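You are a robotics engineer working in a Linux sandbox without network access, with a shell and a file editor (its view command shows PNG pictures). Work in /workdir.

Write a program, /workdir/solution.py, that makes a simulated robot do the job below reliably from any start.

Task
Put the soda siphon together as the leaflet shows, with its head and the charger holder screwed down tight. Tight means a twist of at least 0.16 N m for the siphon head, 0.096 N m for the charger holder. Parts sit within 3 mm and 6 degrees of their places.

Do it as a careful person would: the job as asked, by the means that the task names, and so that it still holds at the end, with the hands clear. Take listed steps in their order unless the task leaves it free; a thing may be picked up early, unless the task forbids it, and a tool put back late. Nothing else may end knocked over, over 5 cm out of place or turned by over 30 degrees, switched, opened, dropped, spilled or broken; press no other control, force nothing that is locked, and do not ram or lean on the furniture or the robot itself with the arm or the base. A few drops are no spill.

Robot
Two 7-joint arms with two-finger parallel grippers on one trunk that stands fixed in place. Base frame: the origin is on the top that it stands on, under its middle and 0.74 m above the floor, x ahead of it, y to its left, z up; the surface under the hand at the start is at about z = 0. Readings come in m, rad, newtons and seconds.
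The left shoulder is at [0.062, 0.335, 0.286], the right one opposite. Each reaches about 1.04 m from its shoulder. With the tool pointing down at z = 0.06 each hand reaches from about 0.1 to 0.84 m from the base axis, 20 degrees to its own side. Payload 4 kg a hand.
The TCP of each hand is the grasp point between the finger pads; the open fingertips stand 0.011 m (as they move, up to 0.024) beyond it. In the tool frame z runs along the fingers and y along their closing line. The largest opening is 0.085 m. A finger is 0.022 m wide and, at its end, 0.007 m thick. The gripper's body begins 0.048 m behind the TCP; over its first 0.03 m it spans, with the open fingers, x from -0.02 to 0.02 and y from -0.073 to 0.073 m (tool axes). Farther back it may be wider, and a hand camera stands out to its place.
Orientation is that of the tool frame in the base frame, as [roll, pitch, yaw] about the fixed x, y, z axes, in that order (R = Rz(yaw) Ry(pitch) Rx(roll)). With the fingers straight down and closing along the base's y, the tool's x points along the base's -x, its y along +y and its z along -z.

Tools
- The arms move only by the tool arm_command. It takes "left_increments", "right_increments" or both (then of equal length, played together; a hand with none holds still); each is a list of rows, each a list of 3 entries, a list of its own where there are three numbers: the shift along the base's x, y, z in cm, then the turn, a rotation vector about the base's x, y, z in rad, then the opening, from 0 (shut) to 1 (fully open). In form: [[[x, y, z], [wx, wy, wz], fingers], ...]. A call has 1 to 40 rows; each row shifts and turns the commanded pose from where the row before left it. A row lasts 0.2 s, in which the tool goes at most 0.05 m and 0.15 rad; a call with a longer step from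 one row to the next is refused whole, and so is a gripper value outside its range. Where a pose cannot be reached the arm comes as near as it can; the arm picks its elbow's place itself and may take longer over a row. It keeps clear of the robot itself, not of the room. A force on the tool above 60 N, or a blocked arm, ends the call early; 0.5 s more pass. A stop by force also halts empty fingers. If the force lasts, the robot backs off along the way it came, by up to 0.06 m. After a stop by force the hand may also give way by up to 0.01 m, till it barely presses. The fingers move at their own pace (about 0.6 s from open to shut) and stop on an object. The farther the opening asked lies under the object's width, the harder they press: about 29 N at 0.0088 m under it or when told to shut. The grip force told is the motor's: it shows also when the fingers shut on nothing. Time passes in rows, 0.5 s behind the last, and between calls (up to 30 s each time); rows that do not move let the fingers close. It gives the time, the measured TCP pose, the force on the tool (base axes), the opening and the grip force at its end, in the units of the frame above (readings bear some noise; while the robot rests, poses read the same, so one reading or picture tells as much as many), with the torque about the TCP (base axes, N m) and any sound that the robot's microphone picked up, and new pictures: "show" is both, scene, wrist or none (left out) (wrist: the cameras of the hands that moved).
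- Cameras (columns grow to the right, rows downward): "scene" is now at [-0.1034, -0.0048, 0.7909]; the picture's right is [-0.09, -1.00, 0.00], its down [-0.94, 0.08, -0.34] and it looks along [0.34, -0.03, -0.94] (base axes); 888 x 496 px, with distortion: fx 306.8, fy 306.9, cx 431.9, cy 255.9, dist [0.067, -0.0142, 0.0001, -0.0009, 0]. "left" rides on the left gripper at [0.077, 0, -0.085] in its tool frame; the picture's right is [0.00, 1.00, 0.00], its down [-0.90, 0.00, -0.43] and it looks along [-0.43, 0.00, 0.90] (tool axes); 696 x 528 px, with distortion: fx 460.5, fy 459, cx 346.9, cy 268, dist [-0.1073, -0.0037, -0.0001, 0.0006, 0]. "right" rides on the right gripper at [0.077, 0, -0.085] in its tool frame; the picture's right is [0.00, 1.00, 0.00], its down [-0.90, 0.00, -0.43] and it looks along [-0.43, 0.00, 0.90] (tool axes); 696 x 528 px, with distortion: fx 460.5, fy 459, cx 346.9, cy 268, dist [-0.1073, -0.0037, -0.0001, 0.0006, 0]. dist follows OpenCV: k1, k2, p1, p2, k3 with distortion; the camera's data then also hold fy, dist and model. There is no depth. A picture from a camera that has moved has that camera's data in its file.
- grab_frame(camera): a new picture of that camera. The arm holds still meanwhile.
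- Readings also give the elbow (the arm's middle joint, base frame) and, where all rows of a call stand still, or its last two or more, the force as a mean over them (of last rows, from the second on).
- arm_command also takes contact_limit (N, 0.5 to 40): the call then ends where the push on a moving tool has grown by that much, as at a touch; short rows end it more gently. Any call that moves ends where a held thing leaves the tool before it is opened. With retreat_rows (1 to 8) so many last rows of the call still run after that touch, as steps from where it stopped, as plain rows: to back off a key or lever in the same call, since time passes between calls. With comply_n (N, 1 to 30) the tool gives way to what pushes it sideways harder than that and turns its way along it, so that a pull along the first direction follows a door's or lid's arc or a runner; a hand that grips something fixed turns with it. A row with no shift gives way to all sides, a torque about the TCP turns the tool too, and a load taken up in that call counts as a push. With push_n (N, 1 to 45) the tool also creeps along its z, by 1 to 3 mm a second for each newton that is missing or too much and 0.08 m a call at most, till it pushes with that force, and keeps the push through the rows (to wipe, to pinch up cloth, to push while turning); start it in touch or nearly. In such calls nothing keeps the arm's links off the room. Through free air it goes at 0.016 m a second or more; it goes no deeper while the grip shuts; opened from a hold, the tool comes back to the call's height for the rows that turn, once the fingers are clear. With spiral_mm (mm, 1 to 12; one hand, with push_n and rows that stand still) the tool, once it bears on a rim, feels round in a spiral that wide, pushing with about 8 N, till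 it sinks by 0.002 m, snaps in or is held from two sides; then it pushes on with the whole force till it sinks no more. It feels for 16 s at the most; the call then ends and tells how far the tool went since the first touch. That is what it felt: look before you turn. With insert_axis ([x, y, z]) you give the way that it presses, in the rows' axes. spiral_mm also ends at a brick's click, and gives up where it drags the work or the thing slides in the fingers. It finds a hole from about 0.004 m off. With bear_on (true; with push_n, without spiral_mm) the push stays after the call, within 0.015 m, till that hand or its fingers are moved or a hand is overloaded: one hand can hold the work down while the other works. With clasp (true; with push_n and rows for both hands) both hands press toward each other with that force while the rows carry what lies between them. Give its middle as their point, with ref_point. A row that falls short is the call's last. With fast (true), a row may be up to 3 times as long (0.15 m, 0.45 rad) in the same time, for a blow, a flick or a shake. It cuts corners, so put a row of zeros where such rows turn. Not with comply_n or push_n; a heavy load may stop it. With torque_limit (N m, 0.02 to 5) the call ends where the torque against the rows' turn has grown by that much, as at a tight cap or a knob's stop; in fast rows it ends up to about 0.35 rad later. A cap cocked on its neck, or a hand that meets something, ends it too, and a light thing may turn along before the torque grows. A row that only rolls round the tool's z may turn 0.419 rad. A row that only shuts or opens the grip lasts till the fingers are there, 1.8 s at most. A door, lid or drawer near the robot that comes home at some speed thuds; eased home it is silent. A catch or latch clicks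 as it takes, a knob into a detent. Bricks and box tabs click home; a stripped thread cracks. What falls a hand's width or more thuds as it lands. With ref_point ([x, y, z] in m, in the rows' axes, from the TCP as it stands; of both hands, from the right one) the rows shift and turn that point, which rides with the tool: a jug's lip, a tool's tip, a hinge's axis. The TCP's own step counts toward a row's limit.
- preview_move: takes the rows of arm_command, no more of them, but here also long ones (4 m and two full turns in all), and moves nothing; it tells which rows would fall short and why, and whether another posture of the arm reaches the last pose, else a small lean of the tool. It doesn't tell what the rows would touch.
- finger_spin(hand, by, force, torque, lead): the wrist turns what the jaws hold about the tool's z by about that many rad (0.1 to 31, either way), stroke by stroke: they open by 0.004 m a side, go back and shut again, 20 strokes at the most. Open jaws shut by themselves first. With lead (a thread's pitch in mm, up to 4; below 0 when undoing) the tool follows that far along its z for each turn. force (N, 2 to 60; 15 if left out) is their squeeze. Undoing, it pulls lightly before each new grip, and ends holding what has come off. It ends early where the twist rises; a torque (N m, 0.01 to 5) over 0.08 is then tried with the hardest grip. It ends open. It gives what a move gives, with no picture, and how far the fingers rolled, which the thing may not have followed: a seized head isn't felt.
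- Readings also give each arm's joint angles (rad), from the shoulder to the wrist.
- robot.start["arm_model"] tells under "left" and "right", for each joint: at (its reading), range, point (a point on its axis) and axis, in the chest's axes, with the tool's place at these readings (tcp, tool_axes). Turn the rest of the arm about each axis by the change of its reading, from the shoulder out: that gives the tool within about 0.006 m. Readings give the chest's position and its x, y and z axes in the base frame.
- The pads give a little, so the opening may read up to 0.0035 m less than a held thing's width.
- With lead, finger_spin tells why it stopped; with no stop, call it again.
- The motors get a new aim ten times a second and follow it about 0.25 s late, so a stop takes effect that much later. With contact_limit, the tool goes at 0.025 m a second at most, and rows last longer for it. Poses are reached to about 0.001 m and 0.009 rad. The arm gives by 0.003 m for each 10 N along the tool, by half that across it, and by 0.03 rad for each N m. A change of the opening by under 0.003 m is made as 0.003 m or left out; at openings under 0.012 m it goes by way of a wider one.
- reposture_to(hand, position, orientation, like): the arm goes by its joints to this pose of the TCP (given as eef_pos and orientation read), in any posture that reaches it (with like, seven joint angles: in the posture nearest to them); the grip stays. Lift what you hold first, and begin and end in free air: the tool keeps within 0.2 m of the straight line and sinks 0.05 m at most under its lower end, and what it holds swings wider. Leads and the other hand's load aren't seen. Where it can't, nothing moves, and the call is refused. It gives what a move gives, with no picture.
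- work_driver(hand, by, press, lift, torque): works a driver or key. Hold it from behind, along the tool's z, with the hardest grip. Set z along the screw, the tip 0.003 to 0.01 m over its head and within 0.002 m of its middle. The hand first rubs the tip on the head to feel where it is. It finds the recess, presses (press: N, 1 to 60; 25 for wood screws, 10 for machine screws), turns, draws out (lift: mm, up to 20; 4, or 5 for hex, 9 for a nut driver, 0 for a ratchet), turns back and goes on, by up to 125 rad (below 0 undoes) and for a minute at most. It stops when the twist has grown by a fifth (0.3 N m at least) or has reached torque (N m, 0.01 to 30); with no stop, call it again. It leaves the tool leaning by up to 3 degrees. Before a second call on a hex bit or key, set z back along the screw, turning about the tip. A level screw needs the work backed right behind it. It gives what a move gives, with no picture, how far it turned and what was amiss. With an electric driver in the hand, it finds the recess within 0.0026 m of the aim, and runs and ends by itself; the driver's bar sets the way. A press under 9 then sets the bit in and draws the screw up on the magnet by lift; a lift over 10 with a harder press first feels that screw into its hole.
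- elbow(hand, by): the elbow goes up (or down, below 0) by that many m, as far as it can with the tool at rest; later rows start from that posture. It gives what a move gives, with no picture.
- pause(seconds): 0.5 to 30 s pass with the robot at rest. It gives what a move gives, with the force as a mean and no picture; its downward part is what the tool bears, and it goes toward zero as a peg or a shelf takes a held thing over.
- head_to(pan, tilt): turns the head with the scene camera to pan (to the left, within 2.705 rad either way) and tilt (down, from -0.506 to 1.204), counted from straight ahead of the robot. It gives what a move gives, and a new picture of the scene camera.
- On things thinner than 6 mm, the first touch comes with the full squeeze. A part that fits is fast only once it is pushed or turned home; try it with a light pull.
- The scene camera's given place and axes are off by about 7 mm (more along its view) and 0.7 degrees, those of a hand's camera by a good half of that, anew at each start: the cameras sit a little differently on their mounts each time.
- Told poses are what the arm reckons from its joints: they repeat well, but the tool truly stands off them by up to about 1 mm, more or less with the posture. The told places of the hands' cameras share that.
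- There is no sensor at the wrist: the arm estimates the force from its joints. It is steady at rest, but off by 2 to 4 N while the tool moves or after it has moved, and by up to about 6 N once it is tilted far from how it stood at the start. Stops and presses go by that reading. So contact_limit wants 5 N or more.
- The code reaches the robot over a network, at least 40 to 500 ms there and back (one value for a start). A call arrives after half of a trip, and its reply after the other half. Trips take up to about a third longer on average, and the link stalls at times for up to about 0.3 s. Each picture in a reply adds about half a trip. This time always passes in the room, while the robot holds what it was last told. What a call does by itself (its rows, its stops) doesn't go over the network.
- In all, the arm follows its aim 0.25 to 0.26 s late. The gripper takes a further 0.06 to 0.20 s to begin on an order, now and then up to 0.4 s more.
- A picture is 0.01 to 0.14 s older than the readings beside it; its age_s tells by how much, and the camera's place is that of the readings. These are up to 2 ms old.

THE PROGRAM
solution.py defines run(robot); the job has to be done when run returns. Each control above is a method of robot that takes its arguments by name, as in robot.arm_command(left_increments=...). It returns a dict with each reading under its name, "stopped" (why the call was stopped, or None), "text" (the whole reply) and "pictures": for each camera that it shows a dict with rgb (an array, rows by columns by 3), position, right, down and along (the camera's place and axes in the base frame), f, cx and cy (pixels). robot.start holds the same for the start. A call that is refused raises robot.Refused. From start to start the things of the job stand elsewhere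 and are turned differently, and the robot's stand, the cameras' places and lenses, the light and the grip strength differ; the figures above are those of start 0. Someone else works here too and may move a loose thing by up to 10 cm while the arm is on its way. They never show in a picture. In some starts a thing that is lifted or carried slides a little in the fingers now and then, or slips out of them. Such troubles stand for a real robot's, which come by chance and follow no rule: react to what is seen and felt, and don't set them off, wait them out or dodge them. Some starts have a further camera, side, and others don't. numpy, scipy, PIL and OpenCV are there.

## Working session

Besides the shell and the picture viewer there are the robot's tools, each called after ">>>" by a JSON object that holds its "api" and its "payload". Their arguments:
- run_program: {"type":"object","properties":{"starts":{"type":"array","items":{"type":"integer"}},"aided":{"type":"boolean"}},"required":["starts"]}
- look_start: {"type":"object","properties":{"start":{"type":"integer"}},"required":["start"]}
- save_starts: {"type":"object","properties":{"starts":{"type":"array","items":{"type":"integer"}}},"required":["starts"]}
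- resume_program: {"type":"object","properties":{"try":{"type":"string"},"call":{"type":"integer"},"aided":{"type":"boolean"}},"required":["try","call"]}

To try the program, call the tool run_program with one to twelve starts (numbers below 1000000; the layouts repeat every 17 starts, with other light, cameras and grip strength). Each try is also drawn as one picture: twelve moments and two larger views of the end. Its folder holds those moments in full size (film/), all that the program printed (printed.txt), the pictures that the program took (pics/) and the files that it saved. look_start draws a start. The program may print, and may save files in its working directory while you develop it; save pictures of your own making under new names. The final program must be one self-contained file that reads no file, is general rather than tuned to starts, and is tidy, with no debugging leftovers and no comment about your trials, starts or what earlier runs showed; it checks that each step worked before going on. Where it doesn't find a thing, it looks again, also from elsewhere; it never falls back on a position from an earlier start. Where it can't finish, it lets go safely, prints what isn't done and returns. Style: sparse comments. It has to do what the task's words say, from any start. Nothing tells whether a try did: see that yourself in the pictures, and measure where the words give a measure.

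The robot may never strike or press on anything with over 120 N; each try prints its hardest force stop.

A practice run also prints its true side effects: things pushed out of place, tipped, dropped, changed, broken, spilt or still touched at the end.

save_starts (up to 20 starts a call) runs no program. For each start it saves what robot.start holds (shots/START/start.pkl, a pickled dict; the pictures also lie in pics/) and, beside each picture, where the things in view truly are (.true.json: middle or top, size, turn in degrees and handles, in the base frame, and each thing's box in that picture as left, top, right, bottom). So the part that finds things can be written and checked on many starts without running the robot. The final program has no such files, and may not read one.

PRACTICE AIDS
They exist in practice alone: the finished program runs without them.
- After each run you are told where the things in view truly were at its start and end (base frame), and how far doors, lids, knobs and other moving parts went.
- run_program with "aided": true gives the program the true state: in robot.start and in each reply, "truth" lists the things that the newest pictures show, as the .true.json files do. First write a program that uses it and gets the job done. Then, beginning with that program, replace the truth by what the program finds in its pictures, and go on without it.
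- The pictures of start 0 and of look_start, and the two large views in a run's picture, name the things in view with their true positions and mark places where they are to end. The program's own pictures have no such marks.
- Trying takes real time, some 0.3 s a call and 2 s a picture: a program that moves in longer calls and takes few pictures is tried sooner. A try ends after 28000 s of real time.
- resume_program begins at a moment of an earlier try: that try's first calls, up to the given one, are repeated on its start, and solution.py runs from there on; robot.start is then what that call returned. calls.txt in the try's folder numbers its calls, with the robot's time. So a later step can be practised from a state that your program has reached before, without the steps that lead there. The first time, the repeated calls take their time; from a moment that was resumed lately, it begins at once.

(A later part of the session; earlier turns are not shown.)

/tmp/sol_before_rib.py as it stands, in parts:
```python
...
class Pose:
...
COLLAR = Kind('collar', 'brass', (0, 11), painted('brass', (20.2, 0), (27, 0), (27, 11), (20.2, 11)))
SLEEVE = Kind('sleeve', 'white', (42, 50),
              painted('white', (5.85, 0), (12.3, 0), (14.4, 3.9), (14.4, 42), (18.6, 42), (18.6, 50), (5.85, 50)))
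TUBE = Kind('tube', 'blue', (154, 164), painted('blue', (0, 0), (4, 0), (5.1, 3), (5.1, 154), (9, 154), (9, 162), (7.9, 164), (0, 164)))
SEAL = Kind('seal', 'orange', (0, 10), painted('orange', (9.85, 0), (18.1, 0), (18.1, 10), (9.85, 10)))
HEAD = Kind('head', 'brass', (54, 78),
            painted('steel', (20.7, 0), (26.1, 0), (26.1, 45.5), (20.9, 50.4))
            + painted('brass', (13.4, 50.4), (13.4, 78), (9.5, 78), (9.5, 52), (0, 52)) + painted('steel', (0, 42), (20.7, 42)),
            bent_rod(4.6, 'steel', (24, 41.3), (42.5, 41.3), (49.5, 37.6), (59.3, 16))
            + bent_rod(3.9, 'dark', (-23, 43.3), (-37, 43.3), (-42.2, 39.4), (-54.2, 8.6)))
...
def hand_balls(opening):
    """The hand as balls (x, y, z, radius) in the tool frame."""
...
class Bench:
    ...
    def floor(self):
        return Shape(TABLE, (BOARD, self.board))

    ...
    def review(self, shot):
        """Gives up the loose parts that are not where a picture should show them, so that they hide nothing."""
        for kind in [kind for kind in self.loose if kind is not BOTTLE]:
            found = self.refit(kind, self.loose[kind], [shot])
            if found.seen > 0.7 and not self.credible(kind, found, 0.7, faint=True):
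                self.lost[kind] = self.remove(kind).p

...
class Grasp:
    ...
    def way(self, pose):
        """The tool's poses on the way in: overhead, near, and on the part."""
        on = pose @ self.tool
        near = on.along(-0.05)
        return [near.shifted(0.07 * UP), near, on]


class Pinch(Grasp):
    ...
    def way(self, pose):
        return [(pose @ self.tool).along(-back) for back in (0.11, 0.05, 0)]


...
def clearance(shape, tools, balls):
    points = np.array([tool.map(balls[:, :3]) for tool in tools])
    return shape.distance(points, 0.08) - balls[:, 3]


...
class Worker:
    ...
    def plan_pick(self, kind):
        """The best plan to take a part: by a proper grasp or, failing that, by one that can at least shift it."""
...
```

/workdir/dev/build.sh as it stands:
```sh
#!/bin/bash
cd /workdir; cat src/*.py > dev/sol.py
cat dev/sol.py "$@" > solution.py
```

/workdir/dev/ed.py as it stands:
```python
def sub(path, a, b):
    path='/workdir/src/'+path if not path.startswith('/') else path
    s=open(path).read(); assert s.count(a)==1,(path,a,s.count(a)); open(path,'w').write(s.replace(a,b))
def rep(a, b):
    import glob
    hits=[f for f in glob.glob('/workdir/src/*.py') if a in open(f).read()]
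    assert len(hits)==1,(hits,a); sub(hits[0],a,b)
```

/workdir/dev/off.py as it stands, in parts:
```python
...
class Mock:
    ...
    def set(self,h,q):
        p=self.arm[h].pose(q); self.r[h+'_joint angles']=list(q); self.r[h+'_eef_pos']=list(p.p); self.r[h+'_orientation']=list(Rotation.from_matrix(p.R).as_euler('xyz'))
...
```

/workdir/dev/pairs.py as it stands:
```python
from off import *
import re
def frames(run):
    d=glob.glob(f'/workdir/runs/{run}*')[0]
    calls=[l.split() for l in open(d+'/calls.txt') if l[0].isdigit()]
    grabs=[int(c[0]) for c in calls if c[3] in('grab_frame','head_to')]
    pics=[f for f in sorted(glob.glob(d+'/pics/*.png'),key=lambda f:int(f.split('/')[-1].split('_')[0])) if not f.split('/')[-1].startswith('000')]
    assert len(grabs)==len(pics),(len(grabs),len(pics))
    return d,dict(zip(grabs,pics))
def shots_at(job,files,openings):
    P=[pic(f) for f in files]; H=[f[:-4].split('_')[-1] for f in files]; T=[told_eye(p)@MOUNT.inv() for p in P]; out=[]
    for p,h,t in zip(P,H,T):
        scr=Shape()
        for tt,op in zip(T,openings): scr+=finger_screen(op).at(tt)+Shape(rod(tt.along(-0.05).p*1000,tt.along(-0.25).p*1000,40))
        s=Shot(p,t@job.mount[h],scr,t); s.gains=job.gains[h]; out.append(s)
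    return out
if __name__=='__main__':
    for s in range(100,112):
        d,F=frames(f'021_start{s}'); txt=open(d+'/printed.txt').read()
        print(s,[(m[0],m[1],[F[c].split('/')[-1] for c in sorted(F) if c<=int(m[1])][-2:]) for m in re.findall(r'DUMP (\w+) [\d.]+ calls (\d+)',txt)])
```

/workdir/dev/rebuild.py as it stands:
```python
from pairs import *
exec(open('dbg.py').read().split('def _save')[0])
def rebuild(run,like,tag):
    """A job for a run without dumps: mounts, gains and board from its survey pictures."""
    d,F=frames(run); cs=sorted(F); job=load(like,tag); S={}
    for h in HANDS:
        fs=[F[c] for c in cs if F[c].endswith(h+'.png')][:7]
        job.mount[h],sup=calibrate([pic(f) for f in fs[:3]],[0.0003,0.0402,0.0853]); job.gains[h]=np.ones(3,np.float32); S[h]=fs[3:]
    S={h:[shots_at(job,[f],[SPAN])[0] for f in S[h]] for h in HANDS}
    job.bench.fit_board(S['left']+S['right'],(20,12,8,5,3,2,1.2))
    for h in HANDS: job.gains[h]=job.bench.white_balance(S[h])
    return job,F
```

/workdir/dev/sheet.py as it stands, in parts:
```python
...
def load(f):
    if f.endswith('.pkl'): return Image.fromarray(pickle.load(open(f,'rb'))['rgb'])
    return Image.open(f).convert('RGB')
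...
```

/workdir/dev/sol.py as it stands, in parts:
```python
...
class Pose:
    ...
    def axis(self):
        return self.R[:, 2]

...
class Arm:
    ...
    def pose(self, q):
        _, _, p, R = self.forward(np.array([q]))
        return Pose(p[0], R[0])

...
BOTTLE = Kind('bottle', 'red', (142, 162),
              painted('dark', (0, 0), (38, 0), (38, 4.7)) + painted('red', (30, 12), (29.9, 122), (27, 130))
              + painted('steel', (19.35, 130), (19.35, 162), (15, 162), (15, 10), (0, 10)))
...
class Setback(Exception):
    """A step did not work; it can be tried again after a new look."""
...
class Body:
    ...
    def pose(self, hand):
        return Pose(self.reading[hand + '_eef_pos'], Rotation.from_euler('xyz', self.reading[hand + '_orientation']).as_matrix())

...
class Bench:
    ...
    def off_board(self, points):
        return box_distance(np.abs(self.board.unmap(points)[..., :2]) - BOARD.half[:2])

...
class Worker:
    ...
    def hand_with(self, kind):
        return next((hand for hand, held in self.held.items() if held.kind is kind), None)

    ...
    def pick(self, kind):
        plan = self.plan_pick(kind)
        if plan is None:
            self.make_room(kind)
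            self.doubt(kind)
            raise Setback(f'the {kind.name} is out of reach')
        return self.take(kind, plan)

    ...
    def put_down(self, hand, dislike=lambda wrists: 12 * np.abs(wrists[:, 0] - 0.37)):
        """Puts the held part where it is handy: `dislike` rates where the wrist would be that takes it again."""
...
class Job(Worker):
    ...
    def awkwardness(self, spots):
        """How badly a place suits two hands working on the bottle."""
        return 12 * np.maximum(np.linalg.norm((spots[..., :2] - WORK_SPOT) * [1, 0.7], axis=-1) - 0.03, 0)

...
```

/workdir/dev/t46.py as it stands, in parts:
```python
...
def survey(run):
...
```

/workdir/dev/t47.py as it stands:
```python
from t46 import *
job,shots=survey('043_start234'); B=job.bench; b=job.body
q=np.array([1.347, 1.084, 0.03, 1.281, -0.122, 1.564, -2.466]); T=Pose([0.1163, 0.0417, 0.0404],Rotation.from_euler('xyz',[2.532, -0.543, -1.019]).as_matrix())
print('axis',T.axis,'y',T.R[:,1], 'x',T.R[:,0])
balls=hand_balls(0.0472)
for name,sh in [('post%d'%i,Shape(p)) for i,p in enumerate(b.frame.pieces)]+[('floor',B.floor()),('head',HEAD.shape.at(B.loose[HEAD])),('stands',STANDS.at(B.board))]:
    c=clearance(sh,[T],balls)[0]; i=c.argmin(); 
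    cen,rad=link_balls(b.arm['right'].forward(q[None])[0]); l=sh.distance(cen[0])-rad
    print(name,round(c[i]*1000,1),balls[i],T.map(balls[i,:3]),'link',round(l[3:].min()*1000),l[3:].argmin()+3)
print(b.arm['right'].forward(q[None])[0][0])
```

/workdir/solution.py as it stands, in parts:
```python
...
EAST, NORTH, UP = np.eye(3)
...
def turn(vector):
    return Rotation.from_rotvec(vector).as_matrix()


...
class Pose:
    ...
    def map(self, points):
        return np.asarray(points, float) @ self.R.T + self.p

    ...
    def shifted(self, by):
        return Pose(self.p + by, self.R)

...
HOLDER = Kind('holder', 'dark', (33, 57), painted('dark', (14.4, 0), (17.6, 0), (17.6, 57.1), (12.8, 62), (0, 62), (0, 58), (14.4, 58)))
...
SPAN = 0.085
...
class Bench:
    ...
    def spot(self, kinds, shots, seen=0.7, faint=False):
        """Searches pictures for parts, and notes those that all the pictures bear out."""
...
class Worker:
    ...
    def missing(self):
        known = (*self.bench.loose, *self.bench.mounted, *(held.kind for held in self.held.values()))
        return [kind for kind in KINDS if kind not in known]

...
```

View /workdir/runs/044_start234/film.png

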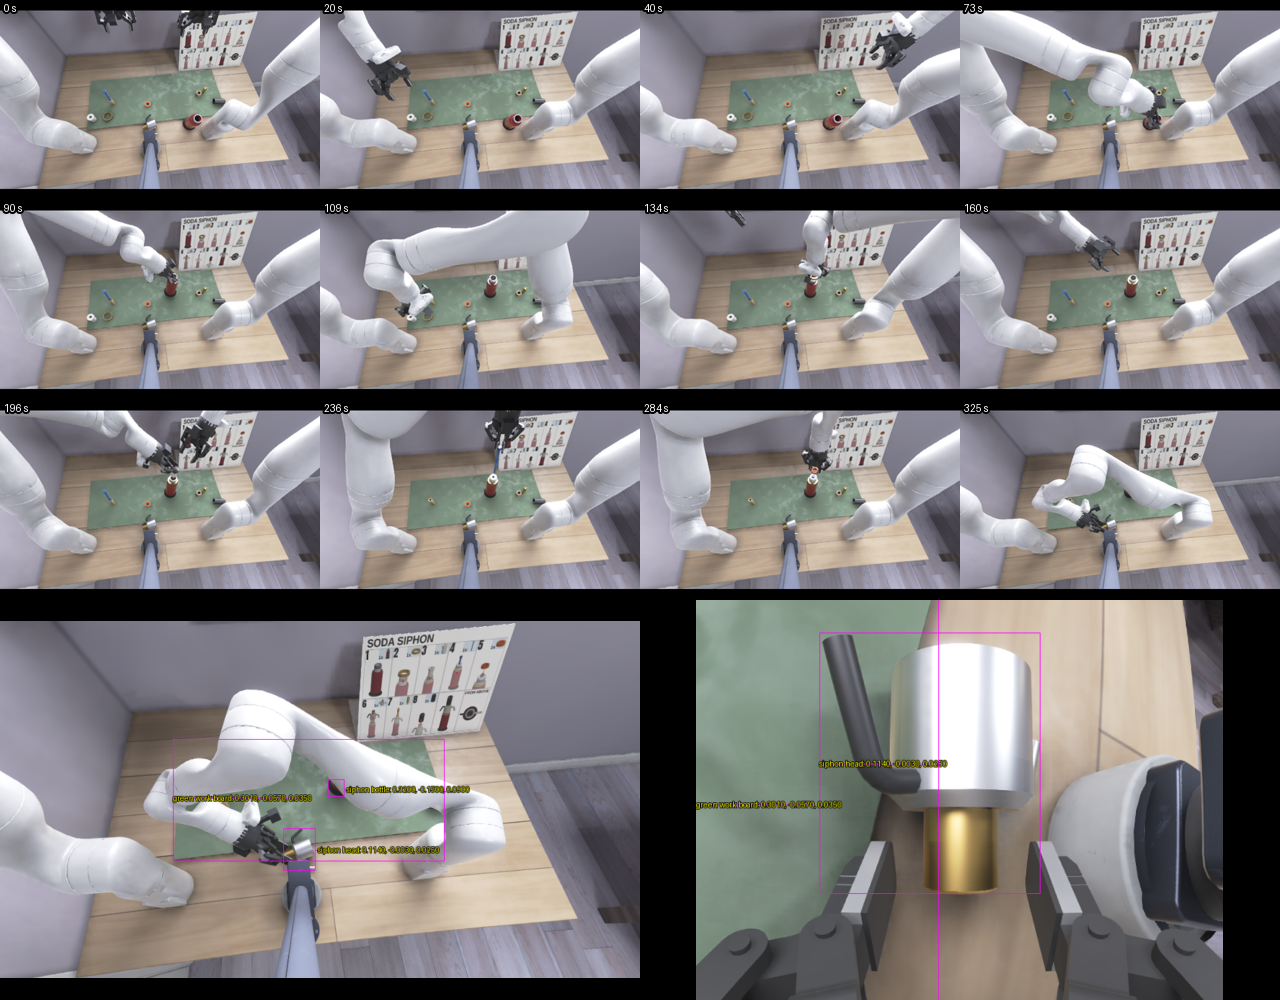

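```bash
cd /workdir; cmp solution.py dev/final_v9.py && echo "solution is v9"; diff dev/final_v9.py <(cat src/*.py) | grep -c '^[<>]'; cat dev/t25.py; cp dev/sol.py /tmp/sol_before_rib.py
```

```text
solution is v9
22
from t23 import *
import traceback
class Done(Exception): pass
def go(seed):
    job,k,hit,run=scene(seed); B=job.bench; log=[]; t0=time.process_time()
    job.doubt=lambda kind:None; job.holding_shot=lambda h:None
    take,put=job.take,job.put_down
    def t(kind,plan): g=plan.grasp; log.append(f"{kind.name[:4]}{'P' if type(g) is Pinch else 'G' if g.proper else 'M'}{round(np.degrees(g.lean))}{plan.hand[0]}"); return take(kind,plan)
    def p(h,*a): put(h,*a); log.append('put')
    def ins(*a): raise Done
    job.take,job.put_down,job.insert=t,p,ins; ok=False
    for i in range(6):
        try:
            job.ready_bottle(); job.seat(k,job.hand_with(k) or job.pick(k))
        except Done: ok=True; break
        except Setback as e: log.append(str(e)) if 'another' not in str(e) else 0
        except Exception as e: log.append(traceback.format_exc())
    return seed,k.name,ok,' '.join(log),round(time.process_time()-t0)
if __name__=='__main__':
    R=pickle.load(open('mc.pkl','rb')); seeds=[r[0] for r in R if r[1] in sys.argv[1:] or len(sys.argv)==1]
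    with Pool(2) as P: out=P.map(go,seeds,chunksize=2)
    for r in out:
        if not r[2] or len(r[3].split())>7: print(*[str(x)[:200] for x in r])
    print(Counter((r[1],r[2]) for r in out),Counter(len(r[3].split()) for r in out),max(r[4] for r in out)); pickle.dump(out,open('mc2.pkl','wb'))
```

```bash
cd /workdir; cat dev/t23.py | head -40; cp dev/mc2.pkl dev/mc2_before.pkl; ls -la dev/mc2.pkl; cat > /tmp/e.py <<'E'
from ed import rep
rep('''    finger += [(0, y + 0.008, tip - 0.025, 0.008),''','''    finger += [(x, y + 0.0135, tip - back, 0) for x in (-0.007, 0.007) for back in (0.01, 0.02)]
    finger += [(0, y + 0.008, tip - 0.025, 0.008),''')
rep('''        self.seated, self.done, self.tries = set(), set(), Counter()
''','''        self.seated, self.done, self.tries = set(), set(), Counter()
        self.bearable = BEARABLE
''')
rep('''WORK_SPOT = np.array([0.31, 0.0])
''','''WORK_SPOT = np.array([0.31, 0.0])
BEARABLE = 1.1
''')
rep('''            if self.awkwardness(pose.p) < 1.1 and pose.axis[2] > 0.999 and abs(bench.off_board(pose.p)) > BOTTLE.radius - 0.004:
                return
            self.pick(BOTTLE)
        self.put_down(self.hand_with(BOTTLE), self.awkwardness)
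''','''            square = pose.axis[2] > 0.999 and abs(bench.off_board(pose.p)) > BOTTLE.radius - 0.004
            if square and self.awkwardness(pose.p) < self.bearable:
                return
            self.pick(BOTTLE)
        self.put_down(self.hand_with(BOTTLE), self.awkwardness)
        self.bearable = max(BEARABLE, self.awkwardness(bench.loose[BOTTLE].p) + 0.3)
''')
rep('''        if not pairs:
            raise Setback(f'no way to hold the bottle and turn the {kind.name}')
''','''        if not pairs:
            self.bearable = 0
            raise Setback(f'no way to hold the bottle and turn the {kind.name}')
''')
E
PYTHONPATH=dev python3 /tmp/e.py; cat src/*.py > dev/sol.py; cd dev; python3 t47.py | grep floor; python3 - <<'E'
import pickle; from collections import Counter
o=pickle.load(open('mc2_before.pkl','rb')); print(len(o),Counter((r[1],r[2]) for r in o),sum(r[4] for r in o)); print(len(pickle.load(open('mc.pkl','rb'))))
E
```

```text
from off import *
from multiprocessing import Pool
import itertools
RUNS=[r.split('/')[-1] for r in sorted(glob.glob('/workdir/runs/02[78]*')) if os.path.exists(r+'/state_holder.pkl')]
ORDER=list(PLACES)
def scene(seed):
    rng=np.random.default_rng(seed); run=RUNS[rng.integers(len(RUNS))]
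    k=[SLEEVE,TUBE,TUBE,HEAD,CHARGER,HOLDER,HOLDER,COLLAR,SEAL][seed%9]
    i=ORDER.index(k); job=load(run,ORDER[max(i-1,0)].name); B=job.bench
    if i==0: B.mounted.clear()
    B.leaflet=LEAFLET.at(ORIGIN.shifted([0.179,rng.choice([-0.39,-0.37,-0.355,-0.28]),0]))
    src=B.loose.pop(k).p if k in B.loose else B.board.map([-0.1,0.2,0]); b=B.loose[BOTTLE].p; room=B.clutter()
    while True:
        at=(src+rng.uniform(0.2,1.1)*(b-src)+rng.normal(size=3)*0.04)*[1,1,0]
        R=turn(rng.uniform(0,6.28)*UP)@(np.eye(3) if k.ring else k.lying[rng.integers(len(k.lying))])
        def put(at):
            p=Pose([0,0,0],R); p=p.shifted(at-p.map(k.body.middle)*[1,1,0]); return p.shifted((-(p.map(k.hull)[:,2]-B.level(p.map(k.hull)))).max()*UP)
        if room.distance(put(at).map(k.hull)).min()>0.0005: break
    d=heading(rng.uniform(0,6.28)) if k.ring else unit(np.cross(R[:,2],UP))*rng.choice([-1,1])
    far=rng.exponential(0.25 if k in(HOLDER,CHARGER) else 0.06); hit=False
    for step in np.arange(0,far,0.002):
        if room.distance(put(at+0.002*d).map(k.hull)).min()<0.0005: hit=True; break
        if at[0]<-0.05 or at[1]<B.board.p[1]-0.55: break
        at=at+0.002*d
    p=put(at); B.loose[k]=B.settled(k,p) if B.on_edge(k,p) else p
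    return job,k,hit,run
def one(seed):
    job,k,hit,run=scene(seed); B=job.bench; p=B.loose[k]; t=time.time()
    for stage,opts in enumerate((grasps(k,p),makeshift_grasps(k,p))):
        plans=job.grasp_plans(k,list(opts),HANDS); plan=job.body.choose(plans,B.room())
        if plan: break
    else: stage=2
    m=p.map(k.body.middle); pts=p.map(k.hull)
    near={'bottle':B.shape(BOTTLE).at(B.loose[BOTTLE]),'leaf':B.leaflet.at(B.board),'wall':WALLS.at(B.board),'frame':B.frame,'stand':STANDS.at(B.board),'part':B.things(k,BOTTLE)}
    return seed,k.name,stage,hit,len(plans),type(plan.grasp).__name__ if plan else '',B.board.unmap(m).round(3),[(n,round(s.distance(pts).min()*1000)) for n,s in near.items() if s.distance(pts).min()<0.04],round(time.time()-t,1)
if __name__=='__main__':
    with Pool(2) as P: R=P.map(one,range(int(sys.argv[1])),chunksize=4)
    for r in R:
        if r[2]==2: print(*r)
    print(Counter((r[1],r[2]) for r in R)); print(Counter(r[2] for r in R),Counter(r[5] for r in R if r[2]==1),max(r[-1] for r in R))
-rw-r--r-- 1 agent agent 6396 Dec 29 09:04 dev/mc2.pkl
floor 1.6 [-0.007 -0.037  0.011  0.   ] [0.142 0.046 0.011] link 82 8
200 Counter({('tube', True): 80, ('head', True): 40, ('collar', True): 40, ('seal', True): 40}) 730
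360
```

```bash
cd /workdir/dev; cat > t48.py <<'E'
from t46 import *
for run in ('043_start234','038_start217'):
    job,shots=survey(run); B=job.bench; B.loose[BOTTLE]=Pose([0.32,-0.15,0.009],np.eye(3))
    for k in (COLLAR,SLEEVE,TUBE,SEAL): B.loose.pop(k)
    p=job.plan_pick(HEAD); g=p.grasp
    print(run,p.hand,round(p.cost,2),np.degrees(g.lean),g.spare,p.way[-1].p,p.way[-1].R[:,1],clearance(B.floor(),[p.way[-1]],hand_balls(g.opening)).min())
E
python3 t48.py; (timeout 1500 python3 t25.py > /tmp/mc.txt 2>&1 &) ; sleep 500; cat /tmp/mc.txt
```

```text
043_start234 right 5.88 59.99999999999999 0.009 [0.116 0.038 0.036] [-0.851 -0.169  0.497] 0.0023342856866529205
038_start217 right 5.87 59.99999999999999 0.009 [0.115 0.037 0.037] [-0.851 -0.171  0.497] 0.0026456281668227333
/workdir/dev/sol.py:1442: UserWarning: Gimbal lock detected. Setting third angle to zero since it is not possible to uniquely determine all angles.
  self.body.travel(plan.hand, plan.posture, self.bench.room())
/workdir/dev/sol.py:506: UserWarning: Gimbal lock detected. Setting third angle to zero since it is not possible to uniquely determine all angles.
  reply = getattr(self.robot, name)(**arguments)
/workdir/dev/sol.py:1423: UserWarning: Gimbal lock detected. Setting third angle to zero since it is not possible to uniquely determine all angles.
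  body.travel(hand, body.parked(hand), room)
/workdir/dev/sol.py:1442: UserWarning: Gimbal lock detected. Setting third angle to zero since it is not possible to uniquely determine all angles.
  self.body.travel(plan.hand, plan.posture, self.bench.room())
/workdir/dev/sol.py:506: UserWarning: Gimbal lock detected. Setting third angle to zero since it is not possible to uniquely determine all angles.
  reply = getattr(self.robot, name)(**arguments)
/workdir/dev/sol.py:1423: UserWarning: Gimbal lock detected. Setting third angle to zero since it is not possible to uniquely determine all angles.
  body.travel(hand, body.parked(hand), room)
/workdir/dev/sol.py:672: UserWarning: Gimbal lock detected. Setting third angle to zero since it is not possible to uniquely determine all angles.
  self.swing_to(hand, via)
/workdir/dev/sol.py:672: UserWarning: Gimbal lock detected. Setting third angle to zero since it is not possible to uniquely determine all angles.
  self.swing_to(hand, via)
```

```bash
for i in $(seq 56); do grep -q Counter /tmp/mc.txt && break; sleep 10; done; grep -v -e Gimbal -e '^  ' /tmp/mc.txt | cut -c1-400
```

```text
83 tube True tubeM75r put tubeM105r no clear way for the right arm no clear way for the right arm no clear way for the right arm put tubeM105r tubeG0l 102
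132 holder True holdG35r no clear way for the right arm holdG35r 31
151 collar True bottG0l put the collar is out of reach collG25l 5
225 sleeve True sleeP-90r no clear way for the right arm sleeP-90r put sleeG45r 26
238 charger True bottM45r put the charger is out of reach bottM45r put charG75r put charG60l 7
247 charger False the charger is out of reach the charger is out of reach the charger is out of reach the charger is out of reach the charger is out of reach the charger is out of reach 5
256 charger False the charger is out of reach the charger is out of reach the charger is out of reach the charger is out of reach the charger is out of reach the charger is out of reach 5
265 charger True holdG60r put the charger is out of reach charG45r 12
272 tube True bottM45l put the tube is out of reach tubeM90l tubeG0r 12
328 charger False the charger is out of reach the charger is out of reach the charger is out of reach the charger is out of reach the charger is out of reach the charger is out of reach 6
341 seal True headG60r put the seal is out of reach sealG12r 16
Counter({('tube', True): 80, ('holder', True): 80, ('sleeve', True): 40, ('head', True): 40, ('collar', True): 40, ('seal', True): 40, ('charger', True): 37, ('charger', False): 3}) Counter({1: 176, 3: 95, 2: 68, 4: 10, 9: 4, 36: 3, 27: 1, 11: 1, 13: 1, 10: 1}) 102
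```

```bash
cd /workdir; dev/build.sh; python3 -c "import solution"; python3 dev/unused.py; cp -r src src_v10; cp solution.py dev/final_v10.py; cd dev; cat > t49.py <<'E'
from rebuild import *
job,F=rebuild('043_start231','032_start146','seal'); B=job.bench
B.loose.pop(HEAD,None); B.loose[BOTTLE].p[:2]=0.305,0.067
R=turn((np.radians(-14)+np.pi/2)*UP)@HOLDER.lying[0]; q=Pose([0,0,0],R); B.loose[HOLDER]=q.shifted([0.161,-0.077,0.018]-q.map(HOLDER.body.middle))
s=shots_at(job,[F[317]],[SPAN])[0]; B.review(s); B.spot(job.missing(),[s])
print({k.name:p.map(k.body.middle).round(3).tolist() for k,p in B.loose.items()})
p=job.plan_pick(HEAD); print(p.hand,p.cost,np.degrees(p.grasp.lean),p.grasp.placeable)
E
python3 t49.py
```

```text
unused ['run']
outline {'eye'}
attrs []
undefined set()
long [(382, 137), (397, 136), (406, 136), (1112, 139), (1233, 139), (1376, 144), (1527, 137), (1583, 143), (1776, 139), (1801, 144), (2051, 136), (2069, 136)]
{'bottle': [0.305, 0.067, 0.09], 'charger': [0.321, -0.364, 0.042], 'head': [0.145, -0.068, 0.027], 'holder': [0.179, 0.038, 0.018]}
right 3.5827772343500355 59.99999999999999 True
```

>>> {"api": "run_program", "payload": {"starts": [231,232,234,240,241,242,243,244,245,246,247,248]}}

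```text
start 231: the program ran to its end; ended at 1018 s after 481 calls; force stops 0; side effects: none; picture: runs/045_start231/film.png
truly, at the start (base frame, m): siphon bottle middle [0.305, 0.067, 0.09], turned 149.0 degrees; neck collar middle [0.223, 0.251, 0.015], turned -27.0 degrees; level sleeve middle [0.302, 0.343, 0.034], turned 28.0 degrees; riser tube middle [0.337, 0.232, 0.091], turned -90.0 degrees; rubber seal middle [0.168, 0.076, 0.005], turned -65.0 degrees; soda charger middle [0.321, -0.364, 0.042], turned 127.0 degrees; siphon head middle [0.164, -0.165, 0.025], turned -155.0 degrees; charger holder middle [0.161, -0.077, 0.018], turned -14.0 degrees; green work board middle [0.357, -0.028, 0.035], turned -90.0 degrees
truly, at the end (base frame, m): siphon bottle middle [0.306, 0.064, 0.09], turned 151.0 degrees; neck collar middle [0.306, 0.064, 0.145], turned -73.0 degrees; siphon head middle [0.303, 0.064, 0.194], turned -174.0 degrees; charger holder middle [0.306, 0.064, 0.248], turned -81.0 degrees
The siphon is put together, with head and charger holder tight.

start 232: the program ran to its end; ended at 1025 s after 453 calls; force stops 0; side effects: none; picture: runs/045_start232/film.png
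truly, at the start (base frame, m): siphon bottle middle [0.113, -0.061, 0.081], turned 34.0 degrees; neck collar middle [0.175, 0.265, 0.01], turned -96.0 degrees; level sleeve middle [0.294, 0.424, 0.034], turned -75.0 degrees; riser tube middle [0.337, 0.332, 0.091], turned -90.0 degrees; rubber seal middle [0.229, 0.052, 0.014], turned -29.0 degrees; soda charger middle [0.317, 0.021, 0.042], turned 82.0 degrees; siphon head middle [0.247, -0.329, 0.033], turned -112.0 degrees; charger holder middle [0.14, -0.142, 0.018], turned -49.0 degrees; siphon leaflet middle [0.627, -0.318, 0.133], turned -90.0 degrees; green work board middle [0.357, 0.072, 0.035], turned -90.0 degrees
truly, at the end (base frame, m): siphon bottle middle [0.385, -0.07, 0.09], turned 25.0 degrees; neck collar middle [0.386, -0.07, 0.145], turned 125.0 degrees; siphon head middle [0.388, -0.068, 0.194], turned 34.0 degrees; charger holder middle [0.385, -0.07, 0.248], turned 71.0 degrees
The siphon is put together, with head and charger holder tight.

start 234: the program ran to its end; ended at 913 s after 464 calls; force stops 0; side effects: none; picture: runs/045_start234/film.png
truly, at the start (base frame, m): siphon bottle middle [0.101, -0.23, 0.085], turned -87.0 degrees; neck collar middle [0.199, 0.228, 0.015], turned -56.0 degrees; level sleeve middle [0.189, 0.306, 0.034], turned 110.0 degrees; riser tube middle [0.277, 0.203, 0.091], turned -89.0 degrees; rubber seal middle [0.252, -0.003, 0.014], turned -11.0 degrees; soda charger middle [0.293, -0.348, 0.042], turned 29.0 degrees; siphon head middle [0.114, -0.003, 0.025], turned -162.0 degrees; charger holder middle [0.222, -0.426, 0.027], turned -9.0 degrees; siphon leaflet middle [0.577, -0.441, 0.133], turned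 -90.0 degrees; green work board middle [0.301, -0.057, 0.035], turned -89.0 degrees
truly, at the end (base frame, m): siphon bottle middle [0.319, -0.148, 0.09], turned -80.0 degrees; neck collar middle [0.318, -0.148, 0.145], turned -102.0 degrees; siphon head middle [0.322, -0.148, 0.194], turned 2.0 degrees; charger holder middle [0.319, -0.148, 0.248], turned -145.0 degrees
The siphon is put together, with head and charger holder tight.

start 240: the program ran to its end; ended at 1001 s after 476 calls; force stops 0; side effects: none; picture: runs/045_start240/film.png
truly, at the start (base frame, m): siphon bottle middle [0.126, -0.187, 0.081], turned 178.0 degrees; neck collar middle [0.288, 0.066, 0.015], turned -130.0 degrees; level sleeve middle [0.303, 0.28, 0.034], turned 80.0 degrees; riser tube middle [0.337, 0.182, 0.091], turned -90.0 degrees; rubber seal middle [0.188, 0.141, 0.011], turned -150.0 degrees; soda charger middle [0.312, -0.388, 0.042], turned -143.0 degrees; siphon head middle [0.293, -0.297, 0.034], turned 23.0 degrees; charger holder middle [0.165, -0.087, 0.018], turned -108.0 degrees; green work board middle [0.357, -0.078, 0.035], turned -90.0 degrees; siphon leaflet middle [0.633, -0.433, 0.133], turned -92.0 degrees
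truly, at the end (base frame, m): siphon bottle middle [0.389, -0.074, 0.09], turned 179.0 degrees; neck collar middle [0.389, -0.075, 0.145], turned -138.0 degrees; siphon head middle [0.387, -0.072, 0.194], turned 132.0 degrees; charger holder middle [0.389, -0.074, 0.248], turned 94.0 degrees
The siphon is put together, with head and charger holder tight.

start 241: the program ran to its end; ended at 928 s after 429 calls; force stops 0; side effects: none; picture: runs/045_start241/film.png
truly, at the start (base frame, m): siphon bottle middle [0.249, 0.017, 0.09], turned 14.0 degrees; neck collar middle [0.091, 0.141, 0.006], turned 98.0 degrees; level sleeve middle [0.163, 0.244, 0.034], turned 100.0 degrees; riser tube middle [0.287, 0.282, 0.091], turned -90.0 degrees; rubber seal middle [0.213, 0.16, 0.014], turned 79.0 degrees; soda charger middle [0.267, -0.315, 0.042], turned -34.0 degrees; siphon head middle [0.12, -0.011, 0.025], turned 117.0 degrees; charger holder middle [0.218, -0.14, 0.027], turned 94.0 degrees; green work board middle [0.307, 0.022, 0.035], turned -90.0 degrees
truly, at the end (base frame, m): siphon bottle middle [0.25, 0.017, 0.09], turned 12.0 degrees; neck collar middle [0.25, 0.016, 0.145], turned 81.0 degrees; siphon head middle [0.248, 0.014, 0.194], turned -138.0 degrees; charger holder middle [0.25, 0.017, 0.248], turned -57.0 degrees
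The siphon is put together, with head and charger holder tight.

start 242: the program ran to its end; ended at 931 s after 422 calls; force stops 0; side effects: none; picture: runs/045_start242/film.png
truly, at the start (base frame, m): siphon bottle middle [0.3, 0.028, 0.09], turned -146.0 degrees; neck collar middle [0.286, 0.155, 0.015], turned -88.0 degrees; level sleeve middle [0.073, 0.168, 0.025], turned 102.0 degrees; riser tube middle [0.337, 0.232, 0.091], turned -90.0 degrees; rubber seal middle [0.155, 0.095, 0.005], turned -130.0 degrees; soda charger middle [0.324, -0.148, 0.042], turned -65.0 degrees; siphon head middle [0.153, -0.083, 0.025], turned -108.0 degrees; charger holder middle [0.277, -0.289, 0.027], turned 113.0 degrees; green work board middle [0.357, -0.028, 0.035], turned -90.0 degrees
truly, at the end (base frame, m): siphon bottle middle [0.3, 0.026, 0.09], turned -150.0 degrees; neck collar middle [0.3, 0.026, 0.145], turned -49.0 degrees; siphon head middle [0.298, 0.029, 0.194], turned 128.0 degrees; charger holder middle [0.3, 0.026, 0.248], turned -78.0 degrees
The siphon is put together, with head and charger holder tight.

start 243: the program ran to its end; ended at 846 s after 425 calls; force stops 0; side effects: none; picture: runs/045_start243/film.png
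truly, at the start (base frame, m): siphon bottle middle [0.211, -0.356, 0.09], turned 99.0 degrees; neck collar middle [0.227, -0.031, 0.015], turned 71.0 degrees; level sleeve middle [0.156, -0.199, 0.025], turned -160.0 degrees; riser tube middle [0.337, 0.132, 0.091], turned -90.0 degrees; rubber seal middle [0.236, 0.146, 0.014], turned 103.0 degrees; soda charger middle [0.432, -0.387, 0.042], turned -114.0 degrees; siphon head middle [0.306, -0.27, 0.034], turned -94.0 degrees; charger holder middle [0.265, -0.483, 0.027], turned -84.0 degrees; siphon leaflet middle [0.637, -0.51, 0.133], turned -90.0 degrees; green work board middle [0.357, -0.128, 0.035], turned -90.0 degrees
truly, at the end (base frame, m): siphon bottle middle [0.358, 0.013, 0.09], turned 99.0 degrees; neck collar middle [0.357, 0.013, 0.145], turned 48.0 degrees; level sleeve middle [0.358, 0.014, 0.154], turned 66.0 degrees; rubber seal middle [0.359, 0.014, 0.184], turned 109.0 degrees; siphon head middle [0.359, 0.016, 0.194], turned 64.0 degrees; charger holder middle [0.358, 0.013, 0.248], turned -61.0 degrees
The siphon is put together, with head and charger holder tight.

start 244: the program ran to its end; ended at 983 s after 429 calls; force stops 0; side effects: none; picture: runs/045_start244/film.png
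truly, at the start (base frame, m): siphon bottle middle [0.24, 0.043, 0.09], turned 167.0 degrees; neck collar middle [0.109, -0.156, 0.006], turned -129.0 degrees; level sleeve middle [0.214, -0.111, 0.034], turned 155.0 degrees; riser tube middle [0.287, 0.182, 0.091], turned -90.0 degrees; rubber seal middle [0.098, 0.027, 0.005], turned 22.0 degrees; soda charger middle [0.367, -0.366, 0.042], turned 93.0 degrees; siphon head middle [0.224, -0.228, 0.034], turned -134.0 degrees; charger holder middle [0.248, -0.454, 0.027], turned 56.0 degrees; siphon leaflet middle [0.582, -0.39, 0.133], turned -91.0 degrees; green work board middle [0.307, -0.078, 0.035], turned -90.0 degrees
truly, at the end (base frame, m): siphon bottle middle [0.239, 0.043, 0.09], turned 165.0 degrees; neck collar middle [0.24, 0.043, 0.145], turned -102.0 degrees; level sleeve middle [0.24, 0.043, 0.154], turned 170.0 degrees; riser tube middle [0.24, 0.043, 0.107], turned -123.0 degrees; soda charger middle [0.24, 0.043, 0.238], turned 168.0 degrees; siphon head middle [0.236, 0.043, 0.194], turned 180.0 degrees; charger holder middle [0.239, 0.043, 0.248], turned -35.0 degrees
The siphon is put together, with head and charger holder tight.

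start 245: the program ran to its end; ended at 858 s after 435 calls; force stops 0; side effects: none; picture: runs/045_start245/film.png
truly, at the start (base frame, m): siphon bottle middle [0.174, 0.041, 0.087], turned -140.0 degrees; neck collar middle [0.261, 0.375, 0.015], turned -35.0 degrees; level sleeve middle [0.305, 0.211, 0.034], turned -8.0 degrees; riser tube middle [0.337, 0.282, 0.091], turned -90.0 degrees; rubber seal middle [0.218, 0.298, 0.014], turned -73.0 degrees; soda charger middle [0.398, -0.308, 0.042], turned -32.0 degrees; siphon head middle [0.224, -0.102, 0.034], turned 36.0 degrees; charger holder middle [0.223, -0.356, 0.027], turned -136.0 degrees; green work board middle [0.357, 0.022, 0.035], turned -90.0 degrees
truly, at the end (base frame, m): siphon bottle middle [0.295, 0.067, 0.09], turned -150.0 degrees; neck collar middle [0.295, 0.067, 0.145], turned 11.0 degrees; siphon head middle [0.291, 0.066, 0.194], turned -165.0 degrees; charger holder middle [0.295, 0.067, 0.248], turned 13.0 degrees
The siphon is put together, with head and charger holder tight.

start 246: the program ran to its end; ended at 987 s after 493 calls; force stops 0; side effects: none; picture: runs/045_start246/film.png
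truly, at the start (base frame, m): siphon bottle middle [0.203, 0.223, 0.09], turned 13.0 degrees; neck collar middle [0.109, 0.006, 0.006], turned -148.0 degrees; level sleeve middle [0.179, 0.106, 0.034], turned 59.0 degrees; riser tube middle [0.287, 0.232, 0.091], turned -90.0 degrees; rubber seal middle [0.166, 0.303, 0.014], turned 92.0 degrees; soda charger middle [0.374, -0.279, 0.042], turned -167.0 degrees; siphon head middle [0.099, -0.22, 0.025], turned -93.0 degrees; charger holder middle [0.216, -0.161, 0.027], turned 69.0 degrees; green work board middle [0.307, -0.028, 0.035], turned -90.0 degrees
truly, at the end (base frame, m): siphon bottle middle [0.324, 0.019, 0.09], turned -22.0 degrees; neck collar middle [0.324, 0.02, 0.145], turned -59.0 degrees; siphon head middle [0.321, 0.02, 0.194], turned 161.0 degrees; charger holder middle [0.324, 0.019, 0.248], turned 112.0 degrees
The siphon is put together, with head and charger holder tight.

start 247: the program ran to its end; ended at 962 s after 454 calls; force stops 0; side effects: none; picture: runs/045_start247/film.png
truly, at the start (base frame, m): siphon bottle middle [0.252, 0.042, 0.09], turned -40.0 degrees; neck collar middle [0.223, 0.207, 0.015], turned 178.0 degrees; level sleeve middle [0.117, 0.164, 0.016], turned 86.0 degrees; riser tube middle [0.287, 0.382, 0.091], turned -90.0 degrees; rubber seal middle [0.24, 0.457, 0.014], turned 76.0 degrees; soda charger middle [0.286, -0.25, 0.042], turned 33.0 degrees; siphon head middle [0.134, -0.042, 0.026], turned 73.0 degrees; charger holder middle [0.162, 0.091, 0.027], turned -102.0 degrees; green work board middle [0.307, 0.122, 0.035], turned -90.0 degrees; siphon leaflet middle [0.585, -0.234, 0.133], turned -90.0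 degrees
truly, at the end (base frame, m): siphon bottle middle [0.255, 0.042, 0.09], turned -43.0 degrees; neck collar middle [0.254, 0.042, 0.145], turned 147.0 degrees; siphon head middle [0.252, 0.04, 0.194], turned -137.0 degrees; charger holder middle [0.255, 0.042, 0.248], turned 41.0 degrees
The siphon is put together, with head and charger holder tight.

start 248: the program ran to its end; ended at 952 s after 452 calls; force stops 0; side effects: none; picture: runs/045_start248/film.png
truly, at the start (base frame, m): siphon bottle middle [0.305, 0.067, 0.09], turned 149.0 degrees; neck collar middle [0.223, 0.251, 0.015], turned -27.0 degrees; level sleeve middle [0.302, 0.343, 0.034], turned 28.0 degrees; riser tube middle [0.337, 0.232, 0.091], turned -90.0 degrees; rubber seal middle [0.168, 0.076, 0.005], turned -65.0 degrees; soda charger middle [0.321, -0.364, 0.042], turned 127.0 degrees; siphon head middle [0.164, -0.165, 0.025], turned -155.0 degrees; charger holder middle [0.161, -0.077, 0.018], turned -14.0 degrees; green work board middle [0.357, -0.028, 0.035], turned -90.0 degrees
truly, at the end (base frame, m): siphon bottle middle [0.306, 0.064, 0.09], turned 147.0 degrees; neck collar middle [0.306, 0.065, 0.145], turned -44.0 degrees; siphon head middle [0.303, 0.064, 0.194], turned 178.0 degrees; charger holder middle [0.306, 0.064, 0.248], turned -86.0 degrees
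The siphon is put together, with head and charger holder tight.
```

```bash
cd /workdir; cmp solution.py dev/final_v10.py && cmp solution.py runs/045_start248/solution.py && echo same
```

```text
same
```

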